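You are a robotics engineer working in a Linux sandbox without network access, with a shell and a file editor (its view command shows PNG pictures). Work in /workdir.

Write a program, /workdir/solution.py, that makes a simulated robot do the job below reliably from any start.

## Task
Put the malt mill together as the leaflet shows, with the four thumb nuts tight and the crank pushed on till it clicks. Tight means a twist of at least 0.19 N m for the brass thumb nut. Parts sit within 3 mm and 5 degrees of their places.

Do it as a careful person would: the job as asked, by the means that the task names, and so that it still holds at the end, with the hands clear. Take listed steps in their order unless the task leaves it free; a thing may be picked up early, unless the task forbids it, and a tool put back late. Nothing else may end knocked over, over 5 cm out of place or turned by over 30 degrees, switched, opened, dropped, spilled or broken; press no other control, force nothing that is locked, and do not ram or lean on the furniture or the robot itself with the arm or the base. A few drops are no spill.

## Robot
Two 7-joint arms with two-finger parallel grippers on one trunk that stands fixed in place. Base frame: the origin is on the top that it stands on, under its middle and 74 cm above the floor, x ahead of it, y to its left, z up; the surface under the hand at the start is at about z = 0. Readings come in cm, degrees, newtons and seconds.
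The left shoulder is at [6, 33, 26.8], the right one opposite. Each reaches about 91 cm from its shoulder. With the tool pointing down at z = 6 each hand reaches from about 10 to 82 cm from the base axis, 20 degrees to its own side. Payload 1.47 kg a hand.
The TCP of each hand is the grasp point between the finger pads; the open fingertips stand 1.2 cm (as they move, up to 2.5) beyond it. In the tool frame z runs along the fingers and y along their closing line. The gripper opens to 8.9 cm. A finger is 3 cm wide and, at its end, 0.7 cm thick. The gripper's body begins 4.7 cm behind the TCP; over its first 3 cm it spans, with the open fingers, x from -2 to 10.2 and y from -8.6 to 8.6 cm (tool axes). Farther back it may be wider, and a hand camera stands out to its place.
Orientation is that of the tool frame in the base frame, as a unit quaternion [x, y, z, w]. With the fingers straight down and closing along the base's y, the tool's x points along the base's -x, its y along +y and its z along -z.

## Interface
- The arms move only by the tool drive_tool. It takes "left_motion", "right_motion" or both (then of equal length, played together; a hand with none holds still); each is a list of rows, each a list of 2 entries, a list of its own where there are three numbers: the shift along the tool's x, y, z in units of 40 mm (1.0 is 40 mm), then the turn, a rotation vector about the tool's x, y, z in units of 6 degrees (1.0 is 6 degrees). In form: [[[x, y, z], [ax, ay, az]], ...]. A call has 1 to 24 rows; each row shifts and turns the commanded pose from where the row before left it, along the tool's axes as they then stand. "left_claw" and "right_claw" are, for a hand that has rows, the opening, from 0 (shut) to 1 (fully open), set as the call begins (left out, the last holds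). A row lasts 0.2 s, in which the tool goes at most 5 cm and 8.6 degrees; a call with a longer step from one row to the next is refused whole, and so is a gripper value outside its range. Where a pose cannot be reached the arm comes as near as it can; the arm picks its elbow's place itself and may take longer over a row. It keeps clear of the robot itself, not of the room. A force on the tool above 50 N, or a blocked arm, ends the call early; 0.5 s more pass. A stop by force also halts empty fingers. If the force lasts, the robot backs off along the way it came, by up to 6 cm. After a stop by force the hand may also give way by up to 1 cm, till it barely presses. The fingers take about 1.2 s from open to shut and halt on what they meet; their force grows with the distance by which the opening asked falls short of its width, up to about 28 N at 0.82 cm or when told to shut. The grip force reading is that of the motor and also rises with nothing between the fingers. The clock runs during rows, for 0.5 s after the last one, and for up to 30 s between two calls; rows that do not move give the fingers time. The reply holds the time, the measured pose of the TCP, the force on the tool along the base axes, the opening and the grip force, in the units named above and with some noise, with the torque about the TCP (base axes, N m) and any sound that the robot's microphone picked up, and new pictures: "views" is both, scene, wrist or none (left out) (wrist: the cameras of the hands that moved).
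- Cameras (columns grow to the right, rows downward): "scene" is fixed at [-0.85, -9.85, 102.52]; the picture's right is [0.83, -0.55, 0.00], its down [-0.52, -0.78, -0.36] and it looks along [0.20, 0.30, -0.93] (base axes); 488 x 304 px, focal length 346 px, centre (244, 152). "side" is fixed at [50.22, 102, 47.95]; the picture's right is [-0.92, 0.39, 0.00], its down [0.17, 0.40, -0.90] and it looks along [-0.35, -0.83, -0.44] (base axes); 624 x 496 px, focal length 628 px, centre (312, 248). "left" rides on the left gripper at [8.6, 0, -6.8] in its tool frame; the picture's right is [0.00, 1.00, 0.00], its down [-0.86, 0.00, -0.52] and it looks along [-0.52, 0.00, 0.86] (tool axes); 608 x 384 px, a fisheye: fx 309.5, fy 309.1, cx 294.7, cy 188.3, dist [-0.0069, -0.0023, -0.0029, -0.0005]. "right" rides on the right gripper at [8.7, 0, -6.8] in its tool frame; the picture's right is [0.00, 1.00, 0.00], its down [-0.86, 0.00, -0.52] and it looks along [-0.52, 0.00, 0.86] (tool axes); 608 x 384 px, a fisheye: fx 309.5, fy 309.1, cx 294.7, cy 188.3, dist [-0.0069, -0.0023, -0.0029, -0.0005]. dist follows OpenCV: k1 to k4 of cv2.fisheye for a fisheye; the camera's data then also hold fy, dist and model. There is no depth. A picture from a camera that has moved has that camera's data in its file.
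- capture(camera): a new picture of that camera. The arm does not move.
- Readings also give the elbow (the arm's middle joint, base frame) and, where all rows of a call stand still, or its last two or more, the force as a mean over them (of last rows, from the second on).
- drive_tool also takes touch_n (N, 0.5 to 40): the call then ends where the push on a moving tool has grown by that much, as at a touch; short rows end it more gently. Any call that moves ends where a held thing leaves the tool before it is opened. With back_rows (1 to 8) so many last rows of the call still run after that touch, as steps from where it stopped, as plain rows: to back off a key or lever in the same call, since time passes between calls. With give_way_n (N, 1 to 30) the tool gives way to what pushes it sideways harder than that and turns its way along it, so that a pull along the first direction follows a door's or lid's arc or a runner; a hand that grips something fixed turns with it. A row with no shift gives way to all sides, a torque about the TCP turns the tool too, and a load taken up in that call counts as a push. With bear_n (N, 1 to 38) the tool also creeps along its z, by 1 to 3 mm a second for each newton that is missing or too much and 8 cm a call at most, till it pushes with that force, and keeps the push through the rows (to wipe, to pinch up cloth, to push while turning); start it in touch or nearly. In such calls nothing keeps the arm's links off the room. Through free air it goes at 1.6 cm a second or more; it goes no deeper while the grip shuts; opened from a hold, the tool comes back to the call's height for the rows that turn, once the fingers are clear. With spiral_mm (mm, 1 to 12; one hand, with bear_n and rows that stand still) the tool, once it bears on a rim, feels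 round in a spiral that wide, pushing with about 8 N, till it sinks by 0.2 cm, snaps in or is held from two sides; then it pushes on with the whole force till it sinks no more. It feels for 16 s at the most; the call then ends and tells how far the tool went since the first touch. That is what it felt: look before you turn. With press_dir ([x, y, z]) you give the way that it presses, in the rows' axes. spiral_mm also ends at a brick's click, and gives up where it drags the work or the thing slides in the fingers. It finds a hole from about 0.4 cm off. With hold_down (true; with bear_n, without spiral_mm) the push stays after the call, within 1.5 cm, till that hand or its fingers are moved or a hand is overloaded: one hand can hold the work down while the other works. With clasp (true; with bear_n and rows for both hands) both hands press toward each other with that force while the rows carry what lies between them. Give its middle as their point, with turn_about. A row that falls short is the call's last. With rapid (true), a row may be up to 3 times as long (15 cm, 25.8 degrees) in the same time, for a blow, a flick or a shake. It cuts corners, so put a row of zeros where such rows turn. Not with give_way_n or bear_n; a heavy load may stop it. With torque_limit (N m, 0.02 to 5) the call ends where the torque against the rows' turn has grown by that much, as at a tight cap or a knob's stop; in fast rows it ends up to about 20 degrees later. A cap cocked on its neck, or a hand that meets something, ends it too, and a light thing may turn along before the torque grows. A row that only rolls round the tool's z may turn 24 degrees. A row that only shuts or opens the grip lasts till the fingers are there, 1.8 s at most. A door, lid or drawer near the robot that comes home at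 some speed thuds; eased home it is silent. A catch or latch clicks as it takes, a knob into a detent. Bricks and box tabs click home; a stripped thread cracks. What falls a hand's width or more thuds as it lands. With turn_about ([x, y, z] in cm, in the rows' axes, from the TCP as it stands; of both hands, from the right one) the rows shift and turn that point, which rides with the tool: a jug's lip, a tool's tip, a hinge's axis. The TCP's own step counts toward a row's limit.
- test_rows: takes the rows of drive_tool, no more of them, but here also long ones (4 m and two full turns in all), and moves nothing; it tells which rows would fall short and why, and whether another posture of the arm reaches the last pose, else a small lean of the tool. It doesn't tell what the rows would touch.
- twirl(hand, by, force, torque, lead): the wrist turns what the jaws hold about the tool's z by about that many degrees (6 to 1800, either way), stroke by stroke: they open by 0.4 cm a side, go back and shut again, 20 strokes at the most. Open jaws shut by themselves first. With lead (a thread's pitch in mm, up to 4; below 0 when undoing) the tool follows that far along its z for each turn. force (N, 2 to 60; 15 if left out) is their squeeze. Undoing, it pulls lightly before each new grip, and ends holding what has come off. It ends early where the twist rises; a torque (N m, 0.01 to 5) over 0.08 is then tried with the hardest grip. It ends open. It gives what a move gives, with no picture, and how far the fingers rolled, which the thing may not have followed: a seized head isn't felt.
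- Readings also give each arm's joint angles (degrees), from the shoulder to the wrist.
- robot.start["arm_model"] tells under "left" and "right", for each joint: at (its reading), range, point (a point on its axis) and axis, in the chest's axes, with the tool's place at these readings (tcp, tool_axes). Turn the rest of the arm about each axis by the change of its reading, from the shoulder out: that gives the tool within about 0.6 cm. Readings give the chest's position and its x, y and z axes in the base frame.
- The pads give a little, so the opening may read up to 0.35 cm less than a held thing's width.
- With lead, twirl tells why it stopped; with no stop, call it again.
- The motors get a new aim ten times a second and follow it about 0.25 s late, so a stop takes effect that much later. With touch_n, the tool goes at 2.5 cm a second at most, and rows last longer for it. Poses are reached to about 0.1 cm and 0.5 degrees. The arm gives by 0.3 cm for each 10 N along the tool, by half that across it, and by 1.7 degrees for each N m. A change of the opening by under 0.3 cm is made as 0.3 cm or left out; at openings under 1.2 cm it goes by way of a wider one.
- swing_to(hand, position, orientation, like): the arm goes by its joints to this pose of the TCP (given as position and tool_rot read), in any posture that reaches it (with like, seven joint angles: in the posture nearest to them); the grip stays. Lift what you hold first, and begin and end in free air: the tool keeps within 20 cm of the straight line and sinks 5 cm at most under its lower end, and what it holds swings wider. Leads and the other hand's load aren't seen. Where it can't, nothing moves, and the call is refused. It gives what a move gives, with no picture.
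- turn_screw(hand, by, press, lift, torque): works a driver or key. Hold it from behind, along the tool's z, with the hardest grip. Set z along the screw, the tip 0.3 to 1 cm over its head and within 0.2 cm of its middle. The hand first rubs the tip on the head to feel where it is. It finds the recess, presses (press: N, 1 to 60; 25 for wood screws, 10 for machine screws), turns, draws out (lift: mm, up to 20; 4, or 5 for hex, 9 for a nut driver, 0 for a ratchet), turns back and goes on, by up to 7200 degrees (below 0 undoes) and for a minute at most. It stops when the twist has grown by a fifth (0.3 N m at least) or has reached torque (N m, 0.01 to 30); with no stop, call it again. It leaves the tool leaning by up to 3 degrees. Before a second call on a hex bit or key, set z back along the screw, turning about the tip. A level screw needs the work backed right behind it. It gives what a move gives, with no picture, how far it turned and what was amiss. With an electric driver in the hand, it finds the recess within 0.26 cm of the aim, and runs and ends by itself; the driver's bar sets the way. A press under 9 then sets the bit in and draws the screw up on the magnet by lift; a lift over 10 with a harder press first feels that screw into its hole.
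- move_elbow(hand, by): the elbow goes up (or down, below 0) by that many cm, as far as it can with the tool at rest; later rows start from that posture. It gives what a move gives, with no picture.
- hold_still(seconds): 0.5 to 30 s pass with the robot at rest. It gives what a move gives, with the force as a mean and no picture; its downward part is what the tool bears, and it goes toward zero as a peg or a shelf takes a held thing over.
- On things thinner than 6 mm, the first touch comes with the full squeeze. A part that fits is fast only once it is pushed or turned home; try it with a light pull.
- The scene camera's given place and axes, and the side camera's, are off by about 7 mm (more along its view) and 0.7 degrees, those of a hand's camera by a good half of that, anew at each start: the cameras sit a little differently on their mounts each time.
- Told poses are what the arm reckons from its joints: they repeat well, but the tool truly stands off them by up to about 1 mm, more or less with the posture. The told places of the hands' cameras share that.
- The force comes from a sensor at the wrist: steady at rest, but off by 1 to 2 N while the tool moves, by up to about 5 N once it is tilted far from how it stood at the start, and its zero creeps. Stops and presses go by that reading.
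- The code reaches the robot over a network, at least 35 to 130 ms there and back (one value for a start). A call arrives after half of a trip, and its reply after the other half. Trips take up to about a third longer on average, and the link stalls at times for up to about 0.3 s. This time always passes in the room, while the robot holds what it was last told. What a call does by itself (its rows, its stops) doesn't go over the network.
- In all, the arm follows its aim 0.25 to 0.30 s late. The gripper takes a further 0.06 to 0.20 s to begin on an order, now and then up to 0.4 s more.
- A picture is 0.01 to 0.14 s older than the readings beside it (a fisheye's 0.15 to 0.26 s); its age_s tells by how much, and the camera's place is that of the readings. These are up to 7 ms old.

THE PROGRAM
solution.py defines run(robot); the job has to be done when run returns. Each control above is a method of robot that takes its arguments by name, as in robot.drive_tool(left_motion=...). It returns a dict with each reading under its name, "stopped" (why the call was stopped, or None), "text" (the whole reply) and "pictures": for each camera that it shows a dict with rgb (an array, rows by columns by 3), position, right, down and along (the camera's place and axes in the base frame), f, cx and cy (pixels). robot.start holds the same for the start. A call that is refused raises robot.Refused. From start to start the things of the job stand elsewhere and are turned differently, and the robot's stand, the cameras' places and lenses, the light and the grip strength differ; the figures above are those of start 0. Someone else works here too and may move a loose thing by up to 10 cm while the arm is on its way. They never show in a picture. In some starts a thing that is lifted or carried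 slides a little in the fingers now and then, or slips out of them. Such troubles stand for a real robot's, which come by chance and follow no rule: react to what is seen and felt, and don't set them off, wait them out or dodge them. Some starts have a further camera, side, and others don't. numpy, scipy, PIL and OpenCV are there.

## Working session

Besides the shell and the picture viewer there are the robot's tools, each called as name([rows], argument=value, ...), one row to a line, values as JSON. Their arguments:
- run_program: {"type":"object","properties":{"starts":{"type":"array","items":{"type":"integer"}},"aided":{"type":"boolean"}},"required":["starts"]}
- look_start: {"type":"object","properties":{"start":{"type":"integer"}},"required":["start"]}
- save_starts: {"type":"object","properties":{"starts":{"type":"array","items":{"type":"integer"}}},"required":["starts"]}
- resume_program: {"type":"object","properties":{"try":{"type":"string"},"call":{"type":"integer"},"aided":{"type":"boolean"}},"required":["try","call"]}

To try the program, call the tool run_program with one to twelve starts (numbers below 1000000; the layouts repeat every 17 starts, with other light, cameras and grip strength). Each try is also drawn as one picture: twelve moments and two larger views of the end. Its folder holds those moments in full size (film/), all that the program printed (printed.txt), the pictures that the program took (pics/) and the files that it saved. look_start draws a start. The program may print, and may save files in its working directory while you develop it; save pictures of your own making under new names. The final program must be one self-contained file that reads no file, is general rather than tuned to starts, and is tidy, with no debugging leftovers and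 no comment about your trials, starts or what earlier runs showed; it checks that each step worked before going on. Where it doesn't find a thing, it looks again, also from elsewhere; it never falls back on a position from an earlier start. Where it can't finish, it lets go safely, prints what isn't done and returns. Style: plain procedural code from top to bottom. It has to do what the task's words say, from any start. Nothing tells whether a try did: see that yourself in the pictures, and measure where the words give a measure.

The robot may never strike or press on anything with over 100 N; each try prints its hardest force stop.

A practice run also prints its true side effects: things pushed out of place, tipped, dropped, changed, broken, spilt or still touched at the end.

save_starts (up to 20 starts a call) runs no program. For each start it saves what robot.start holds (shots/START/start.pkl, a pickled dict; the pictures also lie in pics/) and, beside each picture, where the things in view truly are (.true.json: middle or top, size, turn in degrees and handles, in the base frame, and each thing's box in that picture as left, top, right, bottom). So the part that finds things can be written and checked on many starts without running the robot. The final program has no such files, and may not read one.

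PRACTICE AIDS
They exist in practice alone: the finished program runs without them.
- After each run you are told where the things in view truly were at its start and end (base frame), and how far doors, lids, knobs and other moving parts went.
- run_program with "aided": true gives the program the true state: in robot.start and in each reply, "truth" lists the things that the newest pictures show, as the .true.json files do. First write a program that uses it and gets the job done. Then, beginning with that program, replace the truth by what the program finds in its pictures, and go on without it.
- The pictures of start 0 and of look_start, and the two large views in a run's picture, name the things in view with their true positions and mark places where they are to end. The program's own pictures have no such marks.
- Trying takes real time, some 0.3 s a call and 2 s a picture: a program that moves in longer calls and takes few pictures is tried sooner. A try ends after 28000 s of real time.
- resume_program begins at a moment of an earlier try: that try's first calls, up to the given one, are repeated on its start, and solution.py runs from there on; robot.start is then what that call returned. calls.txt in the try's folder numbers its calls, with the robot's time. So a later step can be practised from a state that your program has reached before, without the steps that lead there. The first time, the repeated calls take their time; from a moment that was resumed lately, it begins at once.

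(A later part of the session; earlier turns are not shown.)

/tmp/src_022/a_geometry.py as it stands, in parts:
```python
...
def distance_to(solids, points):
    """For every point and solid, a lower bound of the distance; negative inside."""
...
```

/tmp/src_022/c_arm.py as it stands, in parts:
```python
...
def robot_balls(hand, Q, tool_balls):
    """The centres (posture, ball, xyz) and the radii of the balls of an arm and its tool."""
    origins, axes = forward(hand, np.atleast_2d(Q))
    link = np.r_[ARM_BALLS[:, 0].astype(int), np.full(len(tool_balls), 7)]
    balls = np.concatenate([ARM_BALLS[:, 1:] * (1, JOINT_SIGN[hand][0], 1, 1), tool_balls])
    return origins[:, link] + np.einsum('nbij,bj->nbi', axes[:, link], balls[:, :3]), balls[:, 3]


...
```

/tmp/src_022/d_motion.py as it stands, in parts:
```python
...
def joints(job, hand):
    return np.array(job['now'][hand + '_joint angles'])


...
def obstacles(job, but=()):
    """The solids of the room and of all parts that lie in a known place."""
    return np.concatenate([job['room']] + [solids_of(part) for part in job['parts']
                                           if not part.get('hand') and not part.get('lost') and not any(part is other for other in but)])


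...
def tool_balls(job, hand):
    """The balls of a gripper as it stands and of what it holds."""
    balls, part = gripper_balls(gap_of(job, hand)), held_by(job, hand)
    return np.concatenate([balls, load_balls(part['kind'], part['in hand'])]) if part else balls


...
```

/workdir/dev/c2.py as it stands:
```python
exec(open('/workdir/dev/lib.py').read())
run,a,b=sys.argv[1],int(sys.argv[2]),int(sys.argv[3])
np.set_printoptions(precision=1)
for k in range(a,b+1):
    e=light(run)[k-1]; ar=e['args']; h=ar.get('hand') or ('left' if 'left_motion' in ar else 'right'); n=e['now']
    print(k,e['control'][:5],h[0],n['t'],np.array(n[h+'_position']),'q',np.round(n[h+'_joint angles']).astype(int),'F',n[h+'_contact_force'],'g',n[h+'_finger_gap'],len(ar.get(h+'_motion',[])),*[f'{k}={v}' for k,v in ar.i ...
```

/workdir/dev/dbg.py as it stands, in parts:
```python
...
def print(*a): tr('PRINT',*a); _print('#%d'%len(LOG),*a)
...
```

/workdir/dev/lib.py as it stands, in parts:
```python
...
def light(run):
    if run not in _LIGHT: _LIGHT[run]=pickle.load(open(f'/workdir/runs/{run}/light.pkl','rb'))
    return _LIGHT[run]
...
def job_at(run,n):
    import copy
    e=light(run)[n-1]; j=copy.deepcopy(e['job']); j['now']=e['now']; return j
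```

View /workdir/v/a.png

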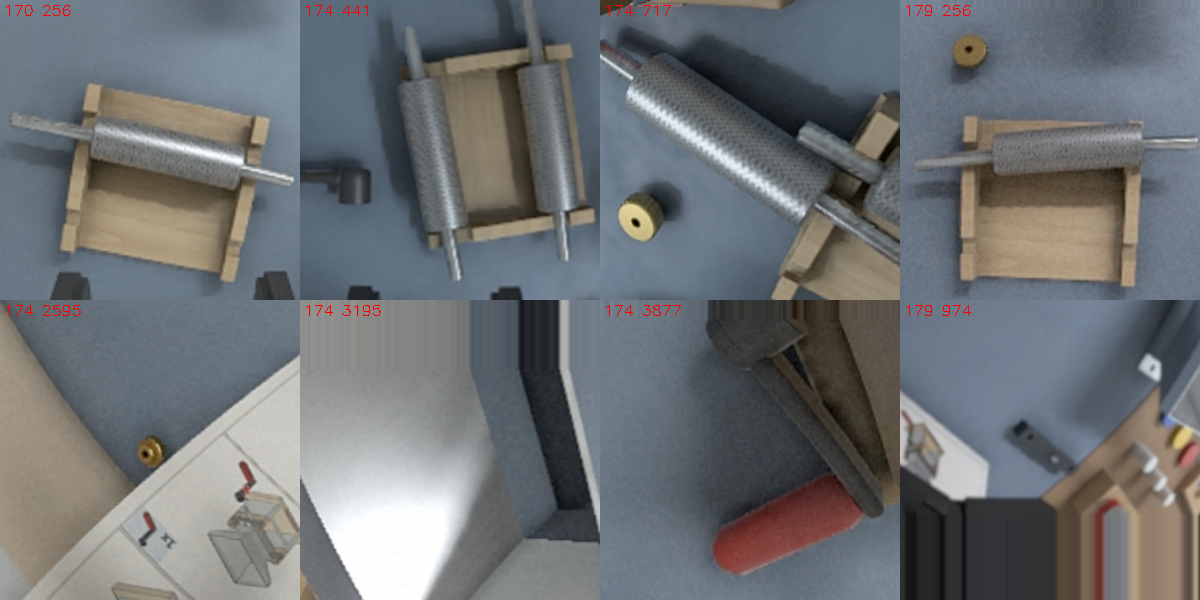

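```bash
cd /workdir && grep -h "STOP" runs/023_*/trace.txt | grep -v "changed by as much\|sank and\|left the tool" | cut -c1-200; for a in "023_start179 487 490" "023_start179 634 635" "023_start174 3464 3466" "023_start174 1676 1677" "023_start174 3160 3173" ; do echo == $a; python3 dev/c2.py $a | cut -c1-150; done; python3 - <<'E'
exec(open('/workdir/dev/lib.py').read())
np.set_printoptions(precision=1)
for R,n in (('023_start179',489),('023_start179',635),('023_start174',3466),('023_start174',1677)):
    e=light(R)[n-1]; j=job_at(R,n); h=e['args'].get('hand','right'); q=joints(j,h); c,r=robot_balls(h,q,tool_balls(j,h))
    print(R,n,e['reply']['stopped'],'like',np.round(e['args'].get('like',0)),'elbow',j['now'][h+'_elbow'])
    d=distance_to(obstacles(j),c[0])-r[:,None]; d[:6]=99; k=np.unravel_index(d.argmin(),d.shape); print('  nearest ball',k,c[0][k[0]],'%.1f'%d.min(),' min y %.1f'%(c[0][:,1]-r).min(),'min x %.1f'%(c[0][:,0]-r).min(),'mat end',j['mat end'])
E
```

```text
 287   530   STOP stopped (right hand): the arm was blocked (upper arm on something outside); the commanded pose is now the meas F [0.3, 0.4, 0.4] T [-0.11, 0.0, 0.03]
 501  1052   STOP stopped (right hand): the arm was blocked (forearm on something outside); the commanded pose is now the measur F [-0.2, 0.8, 0.2] T [-0.16, -0.06, 0.02]
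4698 11018   STOP stopped (left hand): the force on the tool passed its limit at 77 N (the readings are from after the stop); th F [4.0, 4.5, -3.6] T [0.14, -0.47, -0.38]
4737 11172   STOP stopped (right hand): the arm was blocked (upper arm on something outside); the commanded pose is now the meas F [-0.5, -0.2, 0.1] T [0.01, 0.0, 0.03]
 353   767   STOP stopped (right hand): the arm was blocked; the commanded pose is now the measured one F [-0.2, 1.2, 1.1] T [-0.11, -0.09, 0.09]
1677  4209   STOP stopped (right hand): the force on the tool passed its limit at 50 N (the readings are from after the stop); t F [-1.4, -0.2, 2.9] T [0.0, -0.09, -0.02]
3172  7643   STOP stopped (left hand): the force on the tool passed its limit at 50 N (the readings are from after the stop); th F [0.6, -1.5, 1.0] T [0.27, 0.25, 0.12]
3466  8553   STOP stopped in row 1 (right hand): the arm was blocked (upper arm on something outside); the commanded pose is now F [0.9, -0.7, 0.7] T [0.11, 0.2, -0.01]
 489  1055   STOP stopped (right hand): the arm was blocked (upper arm on something outside); the commanded pose is now the meas F [0.6, -0.7, 0.0] T [0.06, 0.08, -0.04]
 635  1444   STOP stopped (right hand): the arm was blocked; the commanded pose is now the measured one F [1.4, 0.0, 0.3] T [-0.05, 0.14, -0.02]
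== 023_start179 487 490
487 swing r 1049.9 [32.6  0.  37. ] q [122 -14 -40 114 -54  96 -10] F [1.3, -0.8, -0.3] g 4.12 0 
488 swing r 1052.4 [ 5.1 -7.2 48.6] q [ 69 -60  -2 131  29  84 -97] F [1.1, -0.7, -0.2] g 4.12 0 
489 swing r 1055.3 [  1.7 -15.8  41.2] q [103 -70  -9 137   8  95 -54] F [0.6, -0.7, 0.0] g 4.12 0 stopped (right hand): the arm was blocked (upper ar
490 swing r 1058.0 [ 44.9 -22.6  33.4] q [ 15 -15   0 115   0  80   0] F [1.0, -0.7, -0.2] g 4.12 0 
== 023_start179 634 635
634 swing r 1441.7 [ 28.2 -30.7  35. ] q [-64 -30  38 119  23 124 -88] F [1.1, -0.1, 0.4] g 4.12 0 
635 swing r 1443.7 [ 18.4 -35.   39. ] q [-65 -53  33 123   2 128 -34] F [1.4, 0.0, 0.3] g 4.12 0 stopped (right hand): the arm was blocked; the comma
== 023_start174 3464 3466
3464 drive r 8544.5 [  6.2 -24.   33.1] q [142 -71  -2 145 -16 121 135] F [0.5, -1.1, 1.0] g 0.0 1 views=wrist 
3465 swing r 8551.0 [  5.7 -22.4  25.8] q [132 -58  -5 154 -15 111 133] F [1.0, -0.8, 0.7] g 0.0 0 
3466 drive r 8552.9 [  5.5 -22.4  25.7] q [123 -58   1 155 -12 109 126] F [0.9, -0.7, 0.7] g 0.0 4 stopped in row 1 (right hand): the arm was blocked 
== 023_start174 1676 1677
1676 drive r 4204.8 [ 30.3 -24.   24.9] q [  25  -26   -8  136    3   88 -162] F [-0.6, 0.4, -0.1] g 0.0 1 views=wrist 
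1677 swing r 4209.1 [ 31.9 -25.7  15.2] q [  16  -18  -10  147   11   70 -161] F [-1.4, -0.2, 2.9] g 0.0 0 stopped (right hand): the force on the tool
== 023_start174 3160 3173
3160 drive l 7609.2 [36.9 61.  18.1] q [-58  -7  15 132   2  54 111] F [1.4, -1.7, -0.8] g 2.27 3 left_claw=0.259009009009009 
3161 drive l 7610.4 [36.9 61.  18.1] q [-58  -7  15 132   2  54 111] F [1.4, -1.8, -0.9] g 2.27 3 
3162 drive l 7611.5 [36.9 61.  18.1] q [-58  -7  15 132   2  54 111] F [1.5, -1.6, -0.9] g 0.0 1 left_claw=0.0 
3163 swing l 7613.6 [38.5 55.4 25. ] q [-107   -4   76  113   -6   85  150] F [1.4, -1.6, -0.9] g 0.0 0 
3164 drive l 7614.4 [38.6 55.4 25. ] q [-107   -4   76  113   -6   85  150] F [1.4, -1.6, -0.8] g 0.0 1 views=wrist 
3165 swing l 7626.3 [23.9 60.8 20. ] q [-70 -28  18 148  -2  57 -98] F [1.2, -1.5, -0.9] g 0.0 0 
3166 swing l 7627.3 [23.8 60.8 14. ] q [-77 -23  25 154  -1  45 -98] F [1.5, -1.7, -0.6] g 0.0 0 
3167 drive l 7628.1 [23.9 60.9 14. ] q [-76 -23  25 154  -1  45 -98] F [1.5, -1.6, -0.7] g 0.0 1 views=wrist 
3168 swing l 7630.1 [27.7 62.1 19.1] q [-75 -14  25 136  -2  63 -50] F [1.3, -1.8, -0.8] g 0.0 0 
3169 drive l 7630.9 [27.6 62.1 19.1] q [-75 -14  25 136  -2  63 -50] F [1.4, -1.7, -0.9] g 0.0 1 views=wrist 
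3170 swing l 7635.2 [37.4 52.4 25. ] q [-63 -19  38 129  -8  72 110] F [1.4, -1.6, -0.9] g 0.0 0 
3171 drive l 7636.0 [37.4 52.4 25. ] q [-63 -19  38 129  -8  72 110] F [1.5, -1.6, -0.6] g 0.0 1 views=wrist 
3172 swing l 7643.3 [40.7 56.3 15.9] q [-63  -8  28 138  10  45 128] F [0.6, -1.5, 1.0] g 0.0 0 stopped (left hand): the force on the tool passed its 
3173 swing l 7646.6 [21.  73.7 32.6] q [-128   -8   54  105    6   85    1] F [1.5, -1.7, -0.7] g 0.0 0 
023_start179 489 stopped (right hand): the arm was blocked (upper arm on something outside); the commanded pose is now the measured one like [154. -88. -17. 145. -21. 116.   7.] elbow [12.41, -57.81, 41.9]
  nearest ball (np.int64(16), np.int64(0)) [ 11.9 -57.9  42. ] -10.9  min y -62.9 min x -6.8 mat end 56.75
023_start179 635 stopped (right hand): the arm was blocked; the commanded pose is now the measured one like [-111.  -91.   30.  126.   -1.  125.  -60.] elbow [-0.11, -12.9, 47.91]
  nearest ball (np.int64(18), np.int64(2)) [ -4.4 -17.5  51. ] -0.4  min y -41.7 min x -9.4 mat end 56.75
023_start174 3466 stopped in row 1 (right hand): the arm was blocked (upper arm on something outside); the commanded pose is now the measured one like 0 elbow [17.9, -51.61, 46.82]
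  nearest ball (np.int64(16), np.int64(0)) [ 17.5 -51.9  46.7] -4.9  min y -56.9 min x -9.9 mat end 61.75
023_start174 1677 stopped (right hand): the force on the tool passed its limit at 50 N (the readings are from after the stop); the commanded pose is now the measured one like [  11.  -15.  -11.  153.   14.   61. -160.] elbow [2.41, -35.01, 56.31]
  nearest ball (np.int64(10), np.int64(2)) [  0.8 -26.7  37.3] 4.4  min y -46.9 min x -4.6 mat end 61.75
```

```bash
cd /workdir && wc -l src/*.py && ls dev && ls
```

```text
  190 src/a_geometry.py
  133 src/b_parts.py
  124 src/c_arm.py
  235 src/d_motion.py
  195 src/e_sight.py
  325 src/f_find.py
  389 src/g_handle.py
  272 src/h_build.py
 1863 total
__pycache__
ba.py
ba007.pkl
ba2.py
base0.py
c1.py
c2.py
cam.py
carve.py
d1.py
d2.py
dbg.py
dbg_old.py
dr.sh
e1.py
e2.py
e3.py
ed.py
f1.py
f2.py
fake.py
fakeall.sh
g1.py
g2.py
g3.py
g4.py
i1.py
job007.pkl
job_s1.pkl
job_s10.pkl
job_s11.pkl
job_s12.pkl
job_s13.pkl
job_s14.pkl
job_s15.pkl
job_s16.pkl
job_s17.pkl
job_s2.pkl
job_s3.pkl
job_s4.pkl
job_s5.pkl
job_s6.pkl
job_s7.pkl
job_s8.pkl
job_s9.pkl
k0.py
k1.py
k2.py
kin.py
l1.py
l2.py
lay.py
lay2.py
lib.py
m1.py
m2.py
meas.py
mk.sh
mont.py
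n1.py
n2.py
n3.py
p1.py
p2.py
p3.py
p4.py
p5.py
p6.py
p7.py
q1.py
q2.py
q3.py
q4.py
q5.py
q6.py
q7.py
q8.py
q9.py
res.py
s1.py
s2.py
split.py
surveys.pkl
t1.py
t2.py
t3.py
t4.py
t5.py
t6.py
t7.py
t8.py
t9.py
tbl.py
tr.sh
truth.pkl
up.py
x1.py
x2.py
x3.py
x4.py
x5.py
x6.py
x7.py
x8.py
dev
fake
pics
runs
shots
solution.py
src
start0
v
```

```bash
cd /workdir && cat src/a_geometry.py src/b_parts.py
```

```text
"""Assemble the malt mill. Lengths are in cm, angles in degrees, poses are 4 x 4 matrices."""
import itertools

import cv2
import numpy as np
from scipy.spatial import ConvexHull
from scipy.spatial.transform import Rotation

HANDS = ('left', 'right')
OTHER = {'left': 'right', 'right': 'left'}


class Stuck(Exception):
    """A step that cannot be carried on with as it stands."""


# ---------------------------------------------------------------- poses

def rot(axis, angle):
    """Rotation matrices about the x, y or z axis (0, 1, 2), for one angle or an array of them."""
    angle = np.radians(np.asarray(angle, float))
    j, k = (axis + 1) % 3, (axis + 2) % 3
    R = np.zeros(angle.shape + (3, 3))
    R[..., axis, axis] = 1
    R[..., j, j] = R[..., k, k] = np.cos(angle)
    R[..., k, j] = np.sin(angle)
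    R[..., j, k] = -R[..., k, j]
    return R


def pose(position=(0, 0, 0), R=np.eye(3)):
    T = np.eye(4)
    T[:3, :3], T[:3, 3] = R, position
    return T


def shift(x=0.0, y=0.0, z=0.0):
    return pose((x, y, z))


def turn(axis, angle):
    return pose(R=rot(axis, angle))


def twist(v):
    """The pose that shifts by v[:3] and turns by the rotation vector v[3:]."""
    return pose(v[:3], Rotation.from_rotvec(v[3:], degrees=True).as_matrix())


def untwist(T):
    return np.r_[T[:3, 3], Rotation.from_matrix(T[:3, :3]).as_rotvec(degrees=True)]


def inv(T):
    return pose(-T[:3, :3].T @ T[:3, 3], T[:3, :3].T)


def carry(T, points):
    return np.asarray(points, float) @ T[:3, :3].T + T[:3, 3]


def norm(v):
    return np.linalg.norm(v, axis=-1)


def unit(v):
    return v / (norm(v)[..., None] + 1e-12)


def wrap(angle, period=360):
    return (angle + period / 2) % period - period / 2


def yaw_of(T):
    return np.degrees(np.arctan2(T[1, 0], T[0, 0]))


def apart(A, B):
    """The distance and the angle between two poses."""
    v = untwist(inv(A) @ B)
    return norm(v[:3]), norm(v[3:])


def between(A, B, share):
    return A @ twist(untwist(inv(A) @ B) * share)


DOWN = turn(1, 180)


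# ---------------------------------------------------------------- convex solids and their edges
# A solid is ten planes (outward normal, offset); an edge sample is a point, a direction and a
# radius, which is not zero where the edge is the outline of a round rod.

def solid(planes):
    planes = np.array(planes, float)
    planes /= norm(planes[:, :3])[:, None]
    return np.concatenate([planes, planes])[:10]


def box(xs, ys, zs):
    return solid([[*(sign * np.eye(3)[axis]), sign * span[sign > 0]]
                  for axis, span in enumerate((xs, ys, zs)) for sign in (-1, 1)])


def hull(points):
    faces = np.unique(ConvexHull(points).equations.round(4) + 0.0, axis=0) * (1, 1, 1, -1)
    return solid([*faces, *box(*zip(np.min(points, 0), np.max(points, 0)))])


def cross_axes(direction):
    u = unit(np.cross(direction, np.eye(3)[np.argmin(abs(direction))]))
    return u, np.cross(direction, u)


def rod(a, b, radius):
    a, b = np.array(a, float), np.array(b, float)
    along = unit(b - a)
    u, v = cross_axes(along)
    sides = [u * np.cos(t) + v * np.sin(t) for t in np.arange(8) * np.pi / 4]
    return solid([[*-along, -along @ a], [*along, along @ b]] + [[*n, n @ a + 0.96 * radius] for n in sides])


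def moved(T, solids):
    normals = solids[..., :3] @ T[:3, :3].T
    return np.concatenate([normals, (solids[..., 3] + normals @ T[:3, 3])[..., None]], -1)


def distance_to(solids, points):
    """For every point and solid, a lower bound of the distance; negative inside."""
    flat = np.asarray(points, np.float32).reshape(-1, 3)
    planes = solids.astype(np.float32)
    result = flat @ planes[:, 0, :3].T - planes[:, 0, 3]
    for k in range(1, 10):
        np.maximum(result, flat @ planes[:, k, :3].T - planes[:, k, 3], out=result)
    return result.reshape(np.shape(points)[:-1] + (len(solids),))


def hidden(solids, eye, points, slack=0.06):
    """Which points have a solid between them and the eye."""
    rays = (points - eye).astype(np.float32)
    enter, leave = np.zeros((len(rays), len(solids)), np.float32), np.ones((len(rays), len(solids)), np.float32)
    for planes in solids.astype(np.float32).transpose(1, 0, 2):
        rate = rays @ planes[:, :3].T + 1e-12
        share = (planes[:, 3] - slack - planes[:, :3] @ eye.astype(np.float32)) / rate
        np.maximum(enter, share, out=enter, where=rate < 0)
        np.minimum(leave, share, out=leave, where=rate > 0)
    return (enter < leave).any(1)


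def line(a, b, radius=0.0, step=0.3):
    a, b = np.array(a, float), np.array(b, float)
    count = max(1, int(norm(b - a) / step))
    points = a + np.outer((np.arange(count) + 0.5) / count, b - a)
    return np.c_[points, np.tile([*unit(b - a), radius], (count, 1))]


def barrel(a, b, radius, step=0.3):
    return np.concatenate([line(a, b, radius, step), line(a, b, -radius, step)])


def ring(centre, axis, radius, count=16):
    u, v = cross_axes(np.eye(3)[axis])
    t = (np.arange(count)[:, None] + 0.5) * 2 * np.pi / count
    return np.c_[centre + radius * (u * np.cos(t) + v * np.sin(t)), v * np.cos(t) - u * np.sin(t), np.zeros(count)]


def rectangle(xs, ys, z, step=0.3):
    corners = [(xs[0], ys[0], z), (xs[1], ys[0], z), (xs[1], ys[1], z), (xs[0], ys[1], z)]
    return np.concatenate([line(corners[k - 1], corners[k], step=step) for k in range(4)])


def box_edges(xs, ys, zs, step=0.3):
    return np.concatenate([rectangle(xs, ys, z, step) for z in zs]
                          + [line((x, y, zs[0]), (x, y, zs[1]), step=step) for x in xs for y in ys])


def moved_edges(T, edges):
    return np.c_[carry(T, edges[:, :3]), edges[:, 3:6] @ T[:3, :3].T, edges[:, 6]]


def balls_along(a, b, radius):
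    count = int(norm(np.subtract(b, a)) / radius) + 2
    return np.c_[np.linspace(a, b, count), np.full(count, radius)]


def both(half, middle=0.0):
    return middle - half, middle + half


# ---------------------------------------------------------------- the parts
# Each part is described in its own frame: z is up when it lies on the mat as delivered. The mill's
# x runs along the rollers towards the crank and its label faces -y.

PLATE_X, STUD_Y, SEAT_Y = 6.0, 4.8, 1.6
BASE_TOP, PLATE_TOP, BLOCK_TOP, BAR_TOP, THREAD_TOP, STUD_TOP = 2.0, 8.8, 11.0, 12.6, 13.1, 14.6
AXIS_Z, SHAFT_END, CRANK_THROW = 11.0, 11.2, 7.4
SIDES = (-1, 1)
ROLLERS, FIXTURES = ('idler', 'drive'), ('cradle', 'leaflet')


def shape(solids, edges, balls, rest=0.0):
    """Solids for sight lines and clearance, visible edges, covering balls, and the origin's height on the mat."""
    return {'solids': np.array(solids), 'edges': np.concatenate(edges), 'balls': np.concatenate(balls), 'rest': rest}


def frame_shape():
    slabs = [(both(8.5), both(7.5), (0, BASE_TOP))] + [(both(0.8, s * PLATE_X), both(6.2), (BASE_TOP, PLATE_TOP)) for s in SIDES]
    rods = ([((sx * PLATE_X, sy * STUD_Y, PLATE_TOP), (sx * PLATE_X, sy * STUD_Y, STUD_TOP), 0.3) for sx in SIDES for sy in SIDES]
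            + [((-5.2, s * 5.4, 7.1), (5.2, s * 5.4, 7.1), 0.4) for s in SIDES])
    return shape([box(*slab) for slab in slabs] + [rod(*r) for r in rods],
                 [rectangle(xs, ys, zs[1]) for xs, ys, zs in slabs]
                 + [line((x, y, zs[0]), (x, y, zs[1])) for xs, ys, zs in slabs[1:] for x in xs for y in ys],
                 [balls_along((-7.6, y, 1), (7.6, y, 1), 1.05) for y in (-6.6, -2.2, 2.2, 6.6)]
                 + [balls_along((s * 7.6, -6.6, 1), (s * 7.6, 6.6, 1), 1.05) for s in SIDES]
                 + [balls_along((s * PLATE_X, -5, z), (s * PLATE_X, 5, z), 1.6) for s in SIDES for z in (5, 8, 13)])


def beam_edges(height, notched):
    """The edges of a bearing block or bar; its two seats are cut into the face at the height given."""
    spans = [(-6.2, -SEAT_Y - 0.53), (0.53 - SEAT_Y, SEAT_Y - 0.53), (SEAT_Y + 0.53, 6.2)]
    arcs = np.concatenate([ring((sx * 0.8, sy * SEAT_Y, notched), 0, 0.53, 14) for sx in SIDES for sy in SIDES])
    return ([rectangle(both(0.8), span, notched, 0.25) for span in spans] + [rectangle(both(0.8), both(6.2), height - notched, 0.25)]
            + [line((sx * 0.8, sy * 6.2, 0), (sx * 0.8, sy * 6.2, height), step=0.25) for sx in SIDES for sy in SIDES]
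            + [ring((0, s * STUD_Y, z), 2, 0.36, 12) for s in SIDES for z in (0, height)] + [arcs[abs(arcs[:, 2] - height / 2) < height / 2]])


def roller_shape(end):
    return shape([rod((-5, 0, 0), (5, 0, 0), 1.5), rod((-8.8, 0, 0), (end, 0, 0), 0.5)],
                 [barrel((-5, 0, 0), (5, 0, 0), 1.5), barrel((-8.7, 0, 0), (-5, 0, 0), 0.5), barrel((5, 0, 0), (end - 0.1, 0, 0), 0.5)]
                 + [ring((5 * s, 0, 0), 0, 1.5, 24) for s in SIDES] + [ring((x, 0, 0), 0, 0.45, 10) for x in (-8.8, end)],
                 [balls_along((-8.4, 0, 0), (end - 0.4, 0, 0), 0.55), balls_along((-3.8, 0, 0), (3.8, 0, 0), 1.55)], rest=1.5)


def cradle_shape():
    rails = [(both(0.5, s * 5.9), span, (0.4, 2.3)) for s in SIDES for span in ((-6, -4.1), (-2.9, 2.9), (4.1, 6))]
    return shape([box(both(6.4), both(6), (0, 0.4))] + [box(*rail) for rail in rails],
                 [rectangle(both(6.4), both(6), 0.4)] + [rectangle(xs, ys, 2.3) for xs, ys, _ in rails], [np.zeros((0, 4))])


def hopper_shape():
    levels = [(5.0, 2.6, 0.0), (5.0, 2.6, 2.6), (8.5, 6.4, 8.4), (8.5, 6.4, 10.0)]
    corners = [(-1, -1), (1, -1), (1, 1), (-1, 1)]
    walls = [hull([(sx * (x - inset), sy * (y - inset), z) for x, y, z in levels[k:k + 2] for sx, sy in (corners[c - 1], corners[c])
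                   for inset in (0, 0.2)]) for k in range(3) for c in range(4)]
    creases = [line(*[(sx * x, sy * y, z) for x, y, z in levels[k:k + 2]], step=0.4) for k in range(3) for sx, sy in corners]
    outlines = [rectangle(both(x), both(y), z, 0.4) for x, y, z in levels + [(4.85, 2.45, 2.6), (8.35, 6.25, 8.4), (8.33, 6.24, 10.0)]]
    tabs = [(both(1, s * PLATE_X), both(2.6)) for s in SIDES]
    return shape(walls + [box(*tab, (0, 0.25)) for tab in tabs],
                 creases + outlines + [rectangle(*tab, 0.25) for tab in tabs] + [ring((s * PLATE_X, 0, 0.25), 2, 0.4, 12) for s in SIDES],
                 [balls_along((-6, y, 1), (6, y, 1), 1.05) for y in (-1.6, 0, 1.6)]
                 + [balls_along(*[(sx * x, sy * y, z) for sx, sy in (corners[c - 1], corners[c])], 1.3)
                    for x, y, z in ((4.8, 2.5, 4), (6.1, 3.9, 6.2), (7.4, 5.3, 8.8)) for c in range(4)])


def crank_shape():
    """The origin is the mouth of the bore; x runs out along the handle and y along the arm."""
    hub, grip = ((0.05, 0, 0), (2.33, 0, 0), 1.19), ((3.1, CRANK_THROW, 0), (8.6, CRANK_THROW, 0), 1.21)
    rails = ([barrel((x, 1.2, z), (x, 8.05, z), 0.155) for x in (1.59, 2.03) for z in both(0.7)]
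             + [barrel((x, 8.2, -0.7), (x, 8.2, 0.7), 0.155) for x in (1.59, 2.03)])
    return shape([rod(*hub), rod((2.6, CRANK_THROW, 0), (8.9, CRANK_THROW, 0), 1.21), box((1.43, 2.19), (0.7, 8.36), both(0.85))],
                 [barrel(*hub, step=0.2), barrel(*grip), *rails, ring((0, 0, 0), 0, 1.09, 28), ring((2.38, 0, 0), 0, 1.09, 28),
                  ring((9.26, CRANK_THROW, 0), 0, 0.89, 20)],
                 [[(1.2, 0, 0, 1.4)], balls_along((2, 1, 0), (2, 7.6, 0), 0.95), balls_along((3.3, CRANK_THROW, 0), (8.2, CRANK_THROW, 0), 1.25)],
                 rest=1.2)


def leaflet_shape():
    """The origin is the middle of the sheet's lower edge; it leans back along x."""
    sheet = [(0, -21, 0), (0, 21, 0), (13.2, 21, 26.5), (13.2, -21, 26.5)]
    return shape([hull(sheet + [(19.3, -21, 0), (19.3, 21, 0)])], [line(sheet[k - 1], sheet[k], step=0.7) for k in range(4)], [np.zeros((0, 4))])


SHAPES = {
    'frame': frame_shape(),
    'block': shape([box(both(0.8), both(6.2), (0, 2.2))], beam_edges(2.2, 2.2), [balls_along((0, -5.3, 1.1), (0, 5.3, 1.1), 1.15)]),
    'bar': shape([box(both(0.8), both(6.2), (0, 1.6)), rod((0, 0, 1.6), (0, 0, 2.8), 0.25)], beam_edges(1.6, 0.0) + [barrel((0, 0, 1.6), (0, 0, 2.8), 0.25, 0.2)],
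                 [balls_along((0, -5.4, 0.9), (0, 5.4, 0.9), 0.95)]),
    'idler': roller_shape(8.8),
    'drive': roller_shape(SHAFT_END),
    'nut': shape([rod((0, 0, 0.55), (0, 0, 1.7), 1.3), rod((0, 0, 0), (0, 0, 0.55), 0.8)],
                 [ring((0, 0, 1.7), 2, 1.222, 32), ring((0, 0, 1.7), 2, 0.31, 12), ring((0, 0, 0.6), 2, 1.265, 24),
                  barrel((0, 0, 0.65), (0, 0, 1.6), 1.28, 0.2), ring((0, 0, 0), 2, 0.77, 20), ring((0, 0, 0), 2, 0.35, 12),
                  barrel((0, 0, 0.05), (0, 0, 0.46), 0.8, 0.2)], [[(0, 0, 1.2, 1.25)]]),
    'hopper': hopper_shape(),
    'crank': crank_shape(),
    'cradle': cradle_shape(),
    'leaflet': leaflet_shape(),
}

# The other ways in which a part can come to rest: its name, the turn that lays it so, the spot and the
# width at which it is then gripped (always across y), and how it is to be laid next to get it upright.
FALLEN = {
    'tipped nut': ('nut', turn(1, 50), (0, 0, 1.1), 2.6, 'nut'),
    'nut on its rim': ('nut', turn(1, 90), (0, 0, 1.1), 2.6, 'nut'),
    'overturned nut': ('nut', turn(1, 180), (0, 0, 1.1), 2.6, 'nut on its rim'),
    'block on end': ('block', turn(2, 90) @ turn(0, 90), (0, 3.2, 1.1), 1.6, 'block'),
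    'block on its side': ('block', turn(2, 90) @ turn(1, 90), (0, 3.2, 1.1), 2.2, 'block on end'),
    'overturned block': ('block', turn(2, 90) @ turn(1, 180), (0, 3.2, 1.1), 1.6, 'block on end'),
    'bar on end': ('bar', turn(2, 90) @ turn(0, 90), (0, 3.2, 0.8), 1.6, 'bar'),
    'bar on its side': ('bar', turn(2, 90) @ turn(1, 90), (0, 3.6, 0.8), 1.6, 'bar on end'),
    'hopper on its side': ('hopper', turn(2, 90) @ turn(0, 65.7), (8.4, 0, 9.3), 0.3, 'hopper'),
    'hopper on end': ('hopper', turn(1, 80), (0, 6.3, 9.3), 0.3, 'hopper'),
    'overturned hopper': ('hopper', turn(1, 180), (0, 0, 1.0), 5.2, 'hopper on end'),
    'overturned crank': ('crank', turn(0, 180), None, 2.4, None),
}


def tilted(own, tilt):
    edges = moved_edges(tilt, own['edges'])
    lowest = (edges[:, 2] - abs(edges[:, 6]) * norm(edges[:, 3:5])).min()
    return shape(moved(tilt, own['solids']), [edges], [np.c_[carry(tilt, own['balls'][:, :3]), own['balls'][:, 3]]], -lowest)


SHAPES.update({kind: tilted(SHAPES[name], tilt) for kind, (name, tilt, *_) in FALLEN.items()})

# The walls, the shelf, the camera mast and the feet of the two arms.
ROOM = np.array([box((-99, 99), (-99, -52), (0, 200)), box((64, 99), (-99, 199), (0, 200)), box((-99, -9), (-99, -5), (0, 200)),
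                 rod((0, 0, 0), (0, 0, 4.3), 4.8), rod((0, 0, 4), (0, 0, 8.5), 3.9), box((-11, 6.2), both(2.6), (8, 10.8)),
                 rod((0, 0, 10), (-27, -2, 108), 1.9)]
                + [rod((6, y, 0), (6, y, 1.1), 6.5) for y in (-33, 33)] + [box((-4.5, 2), both(2.5, y), (0, 6)) for y in (-33, 33)])
```

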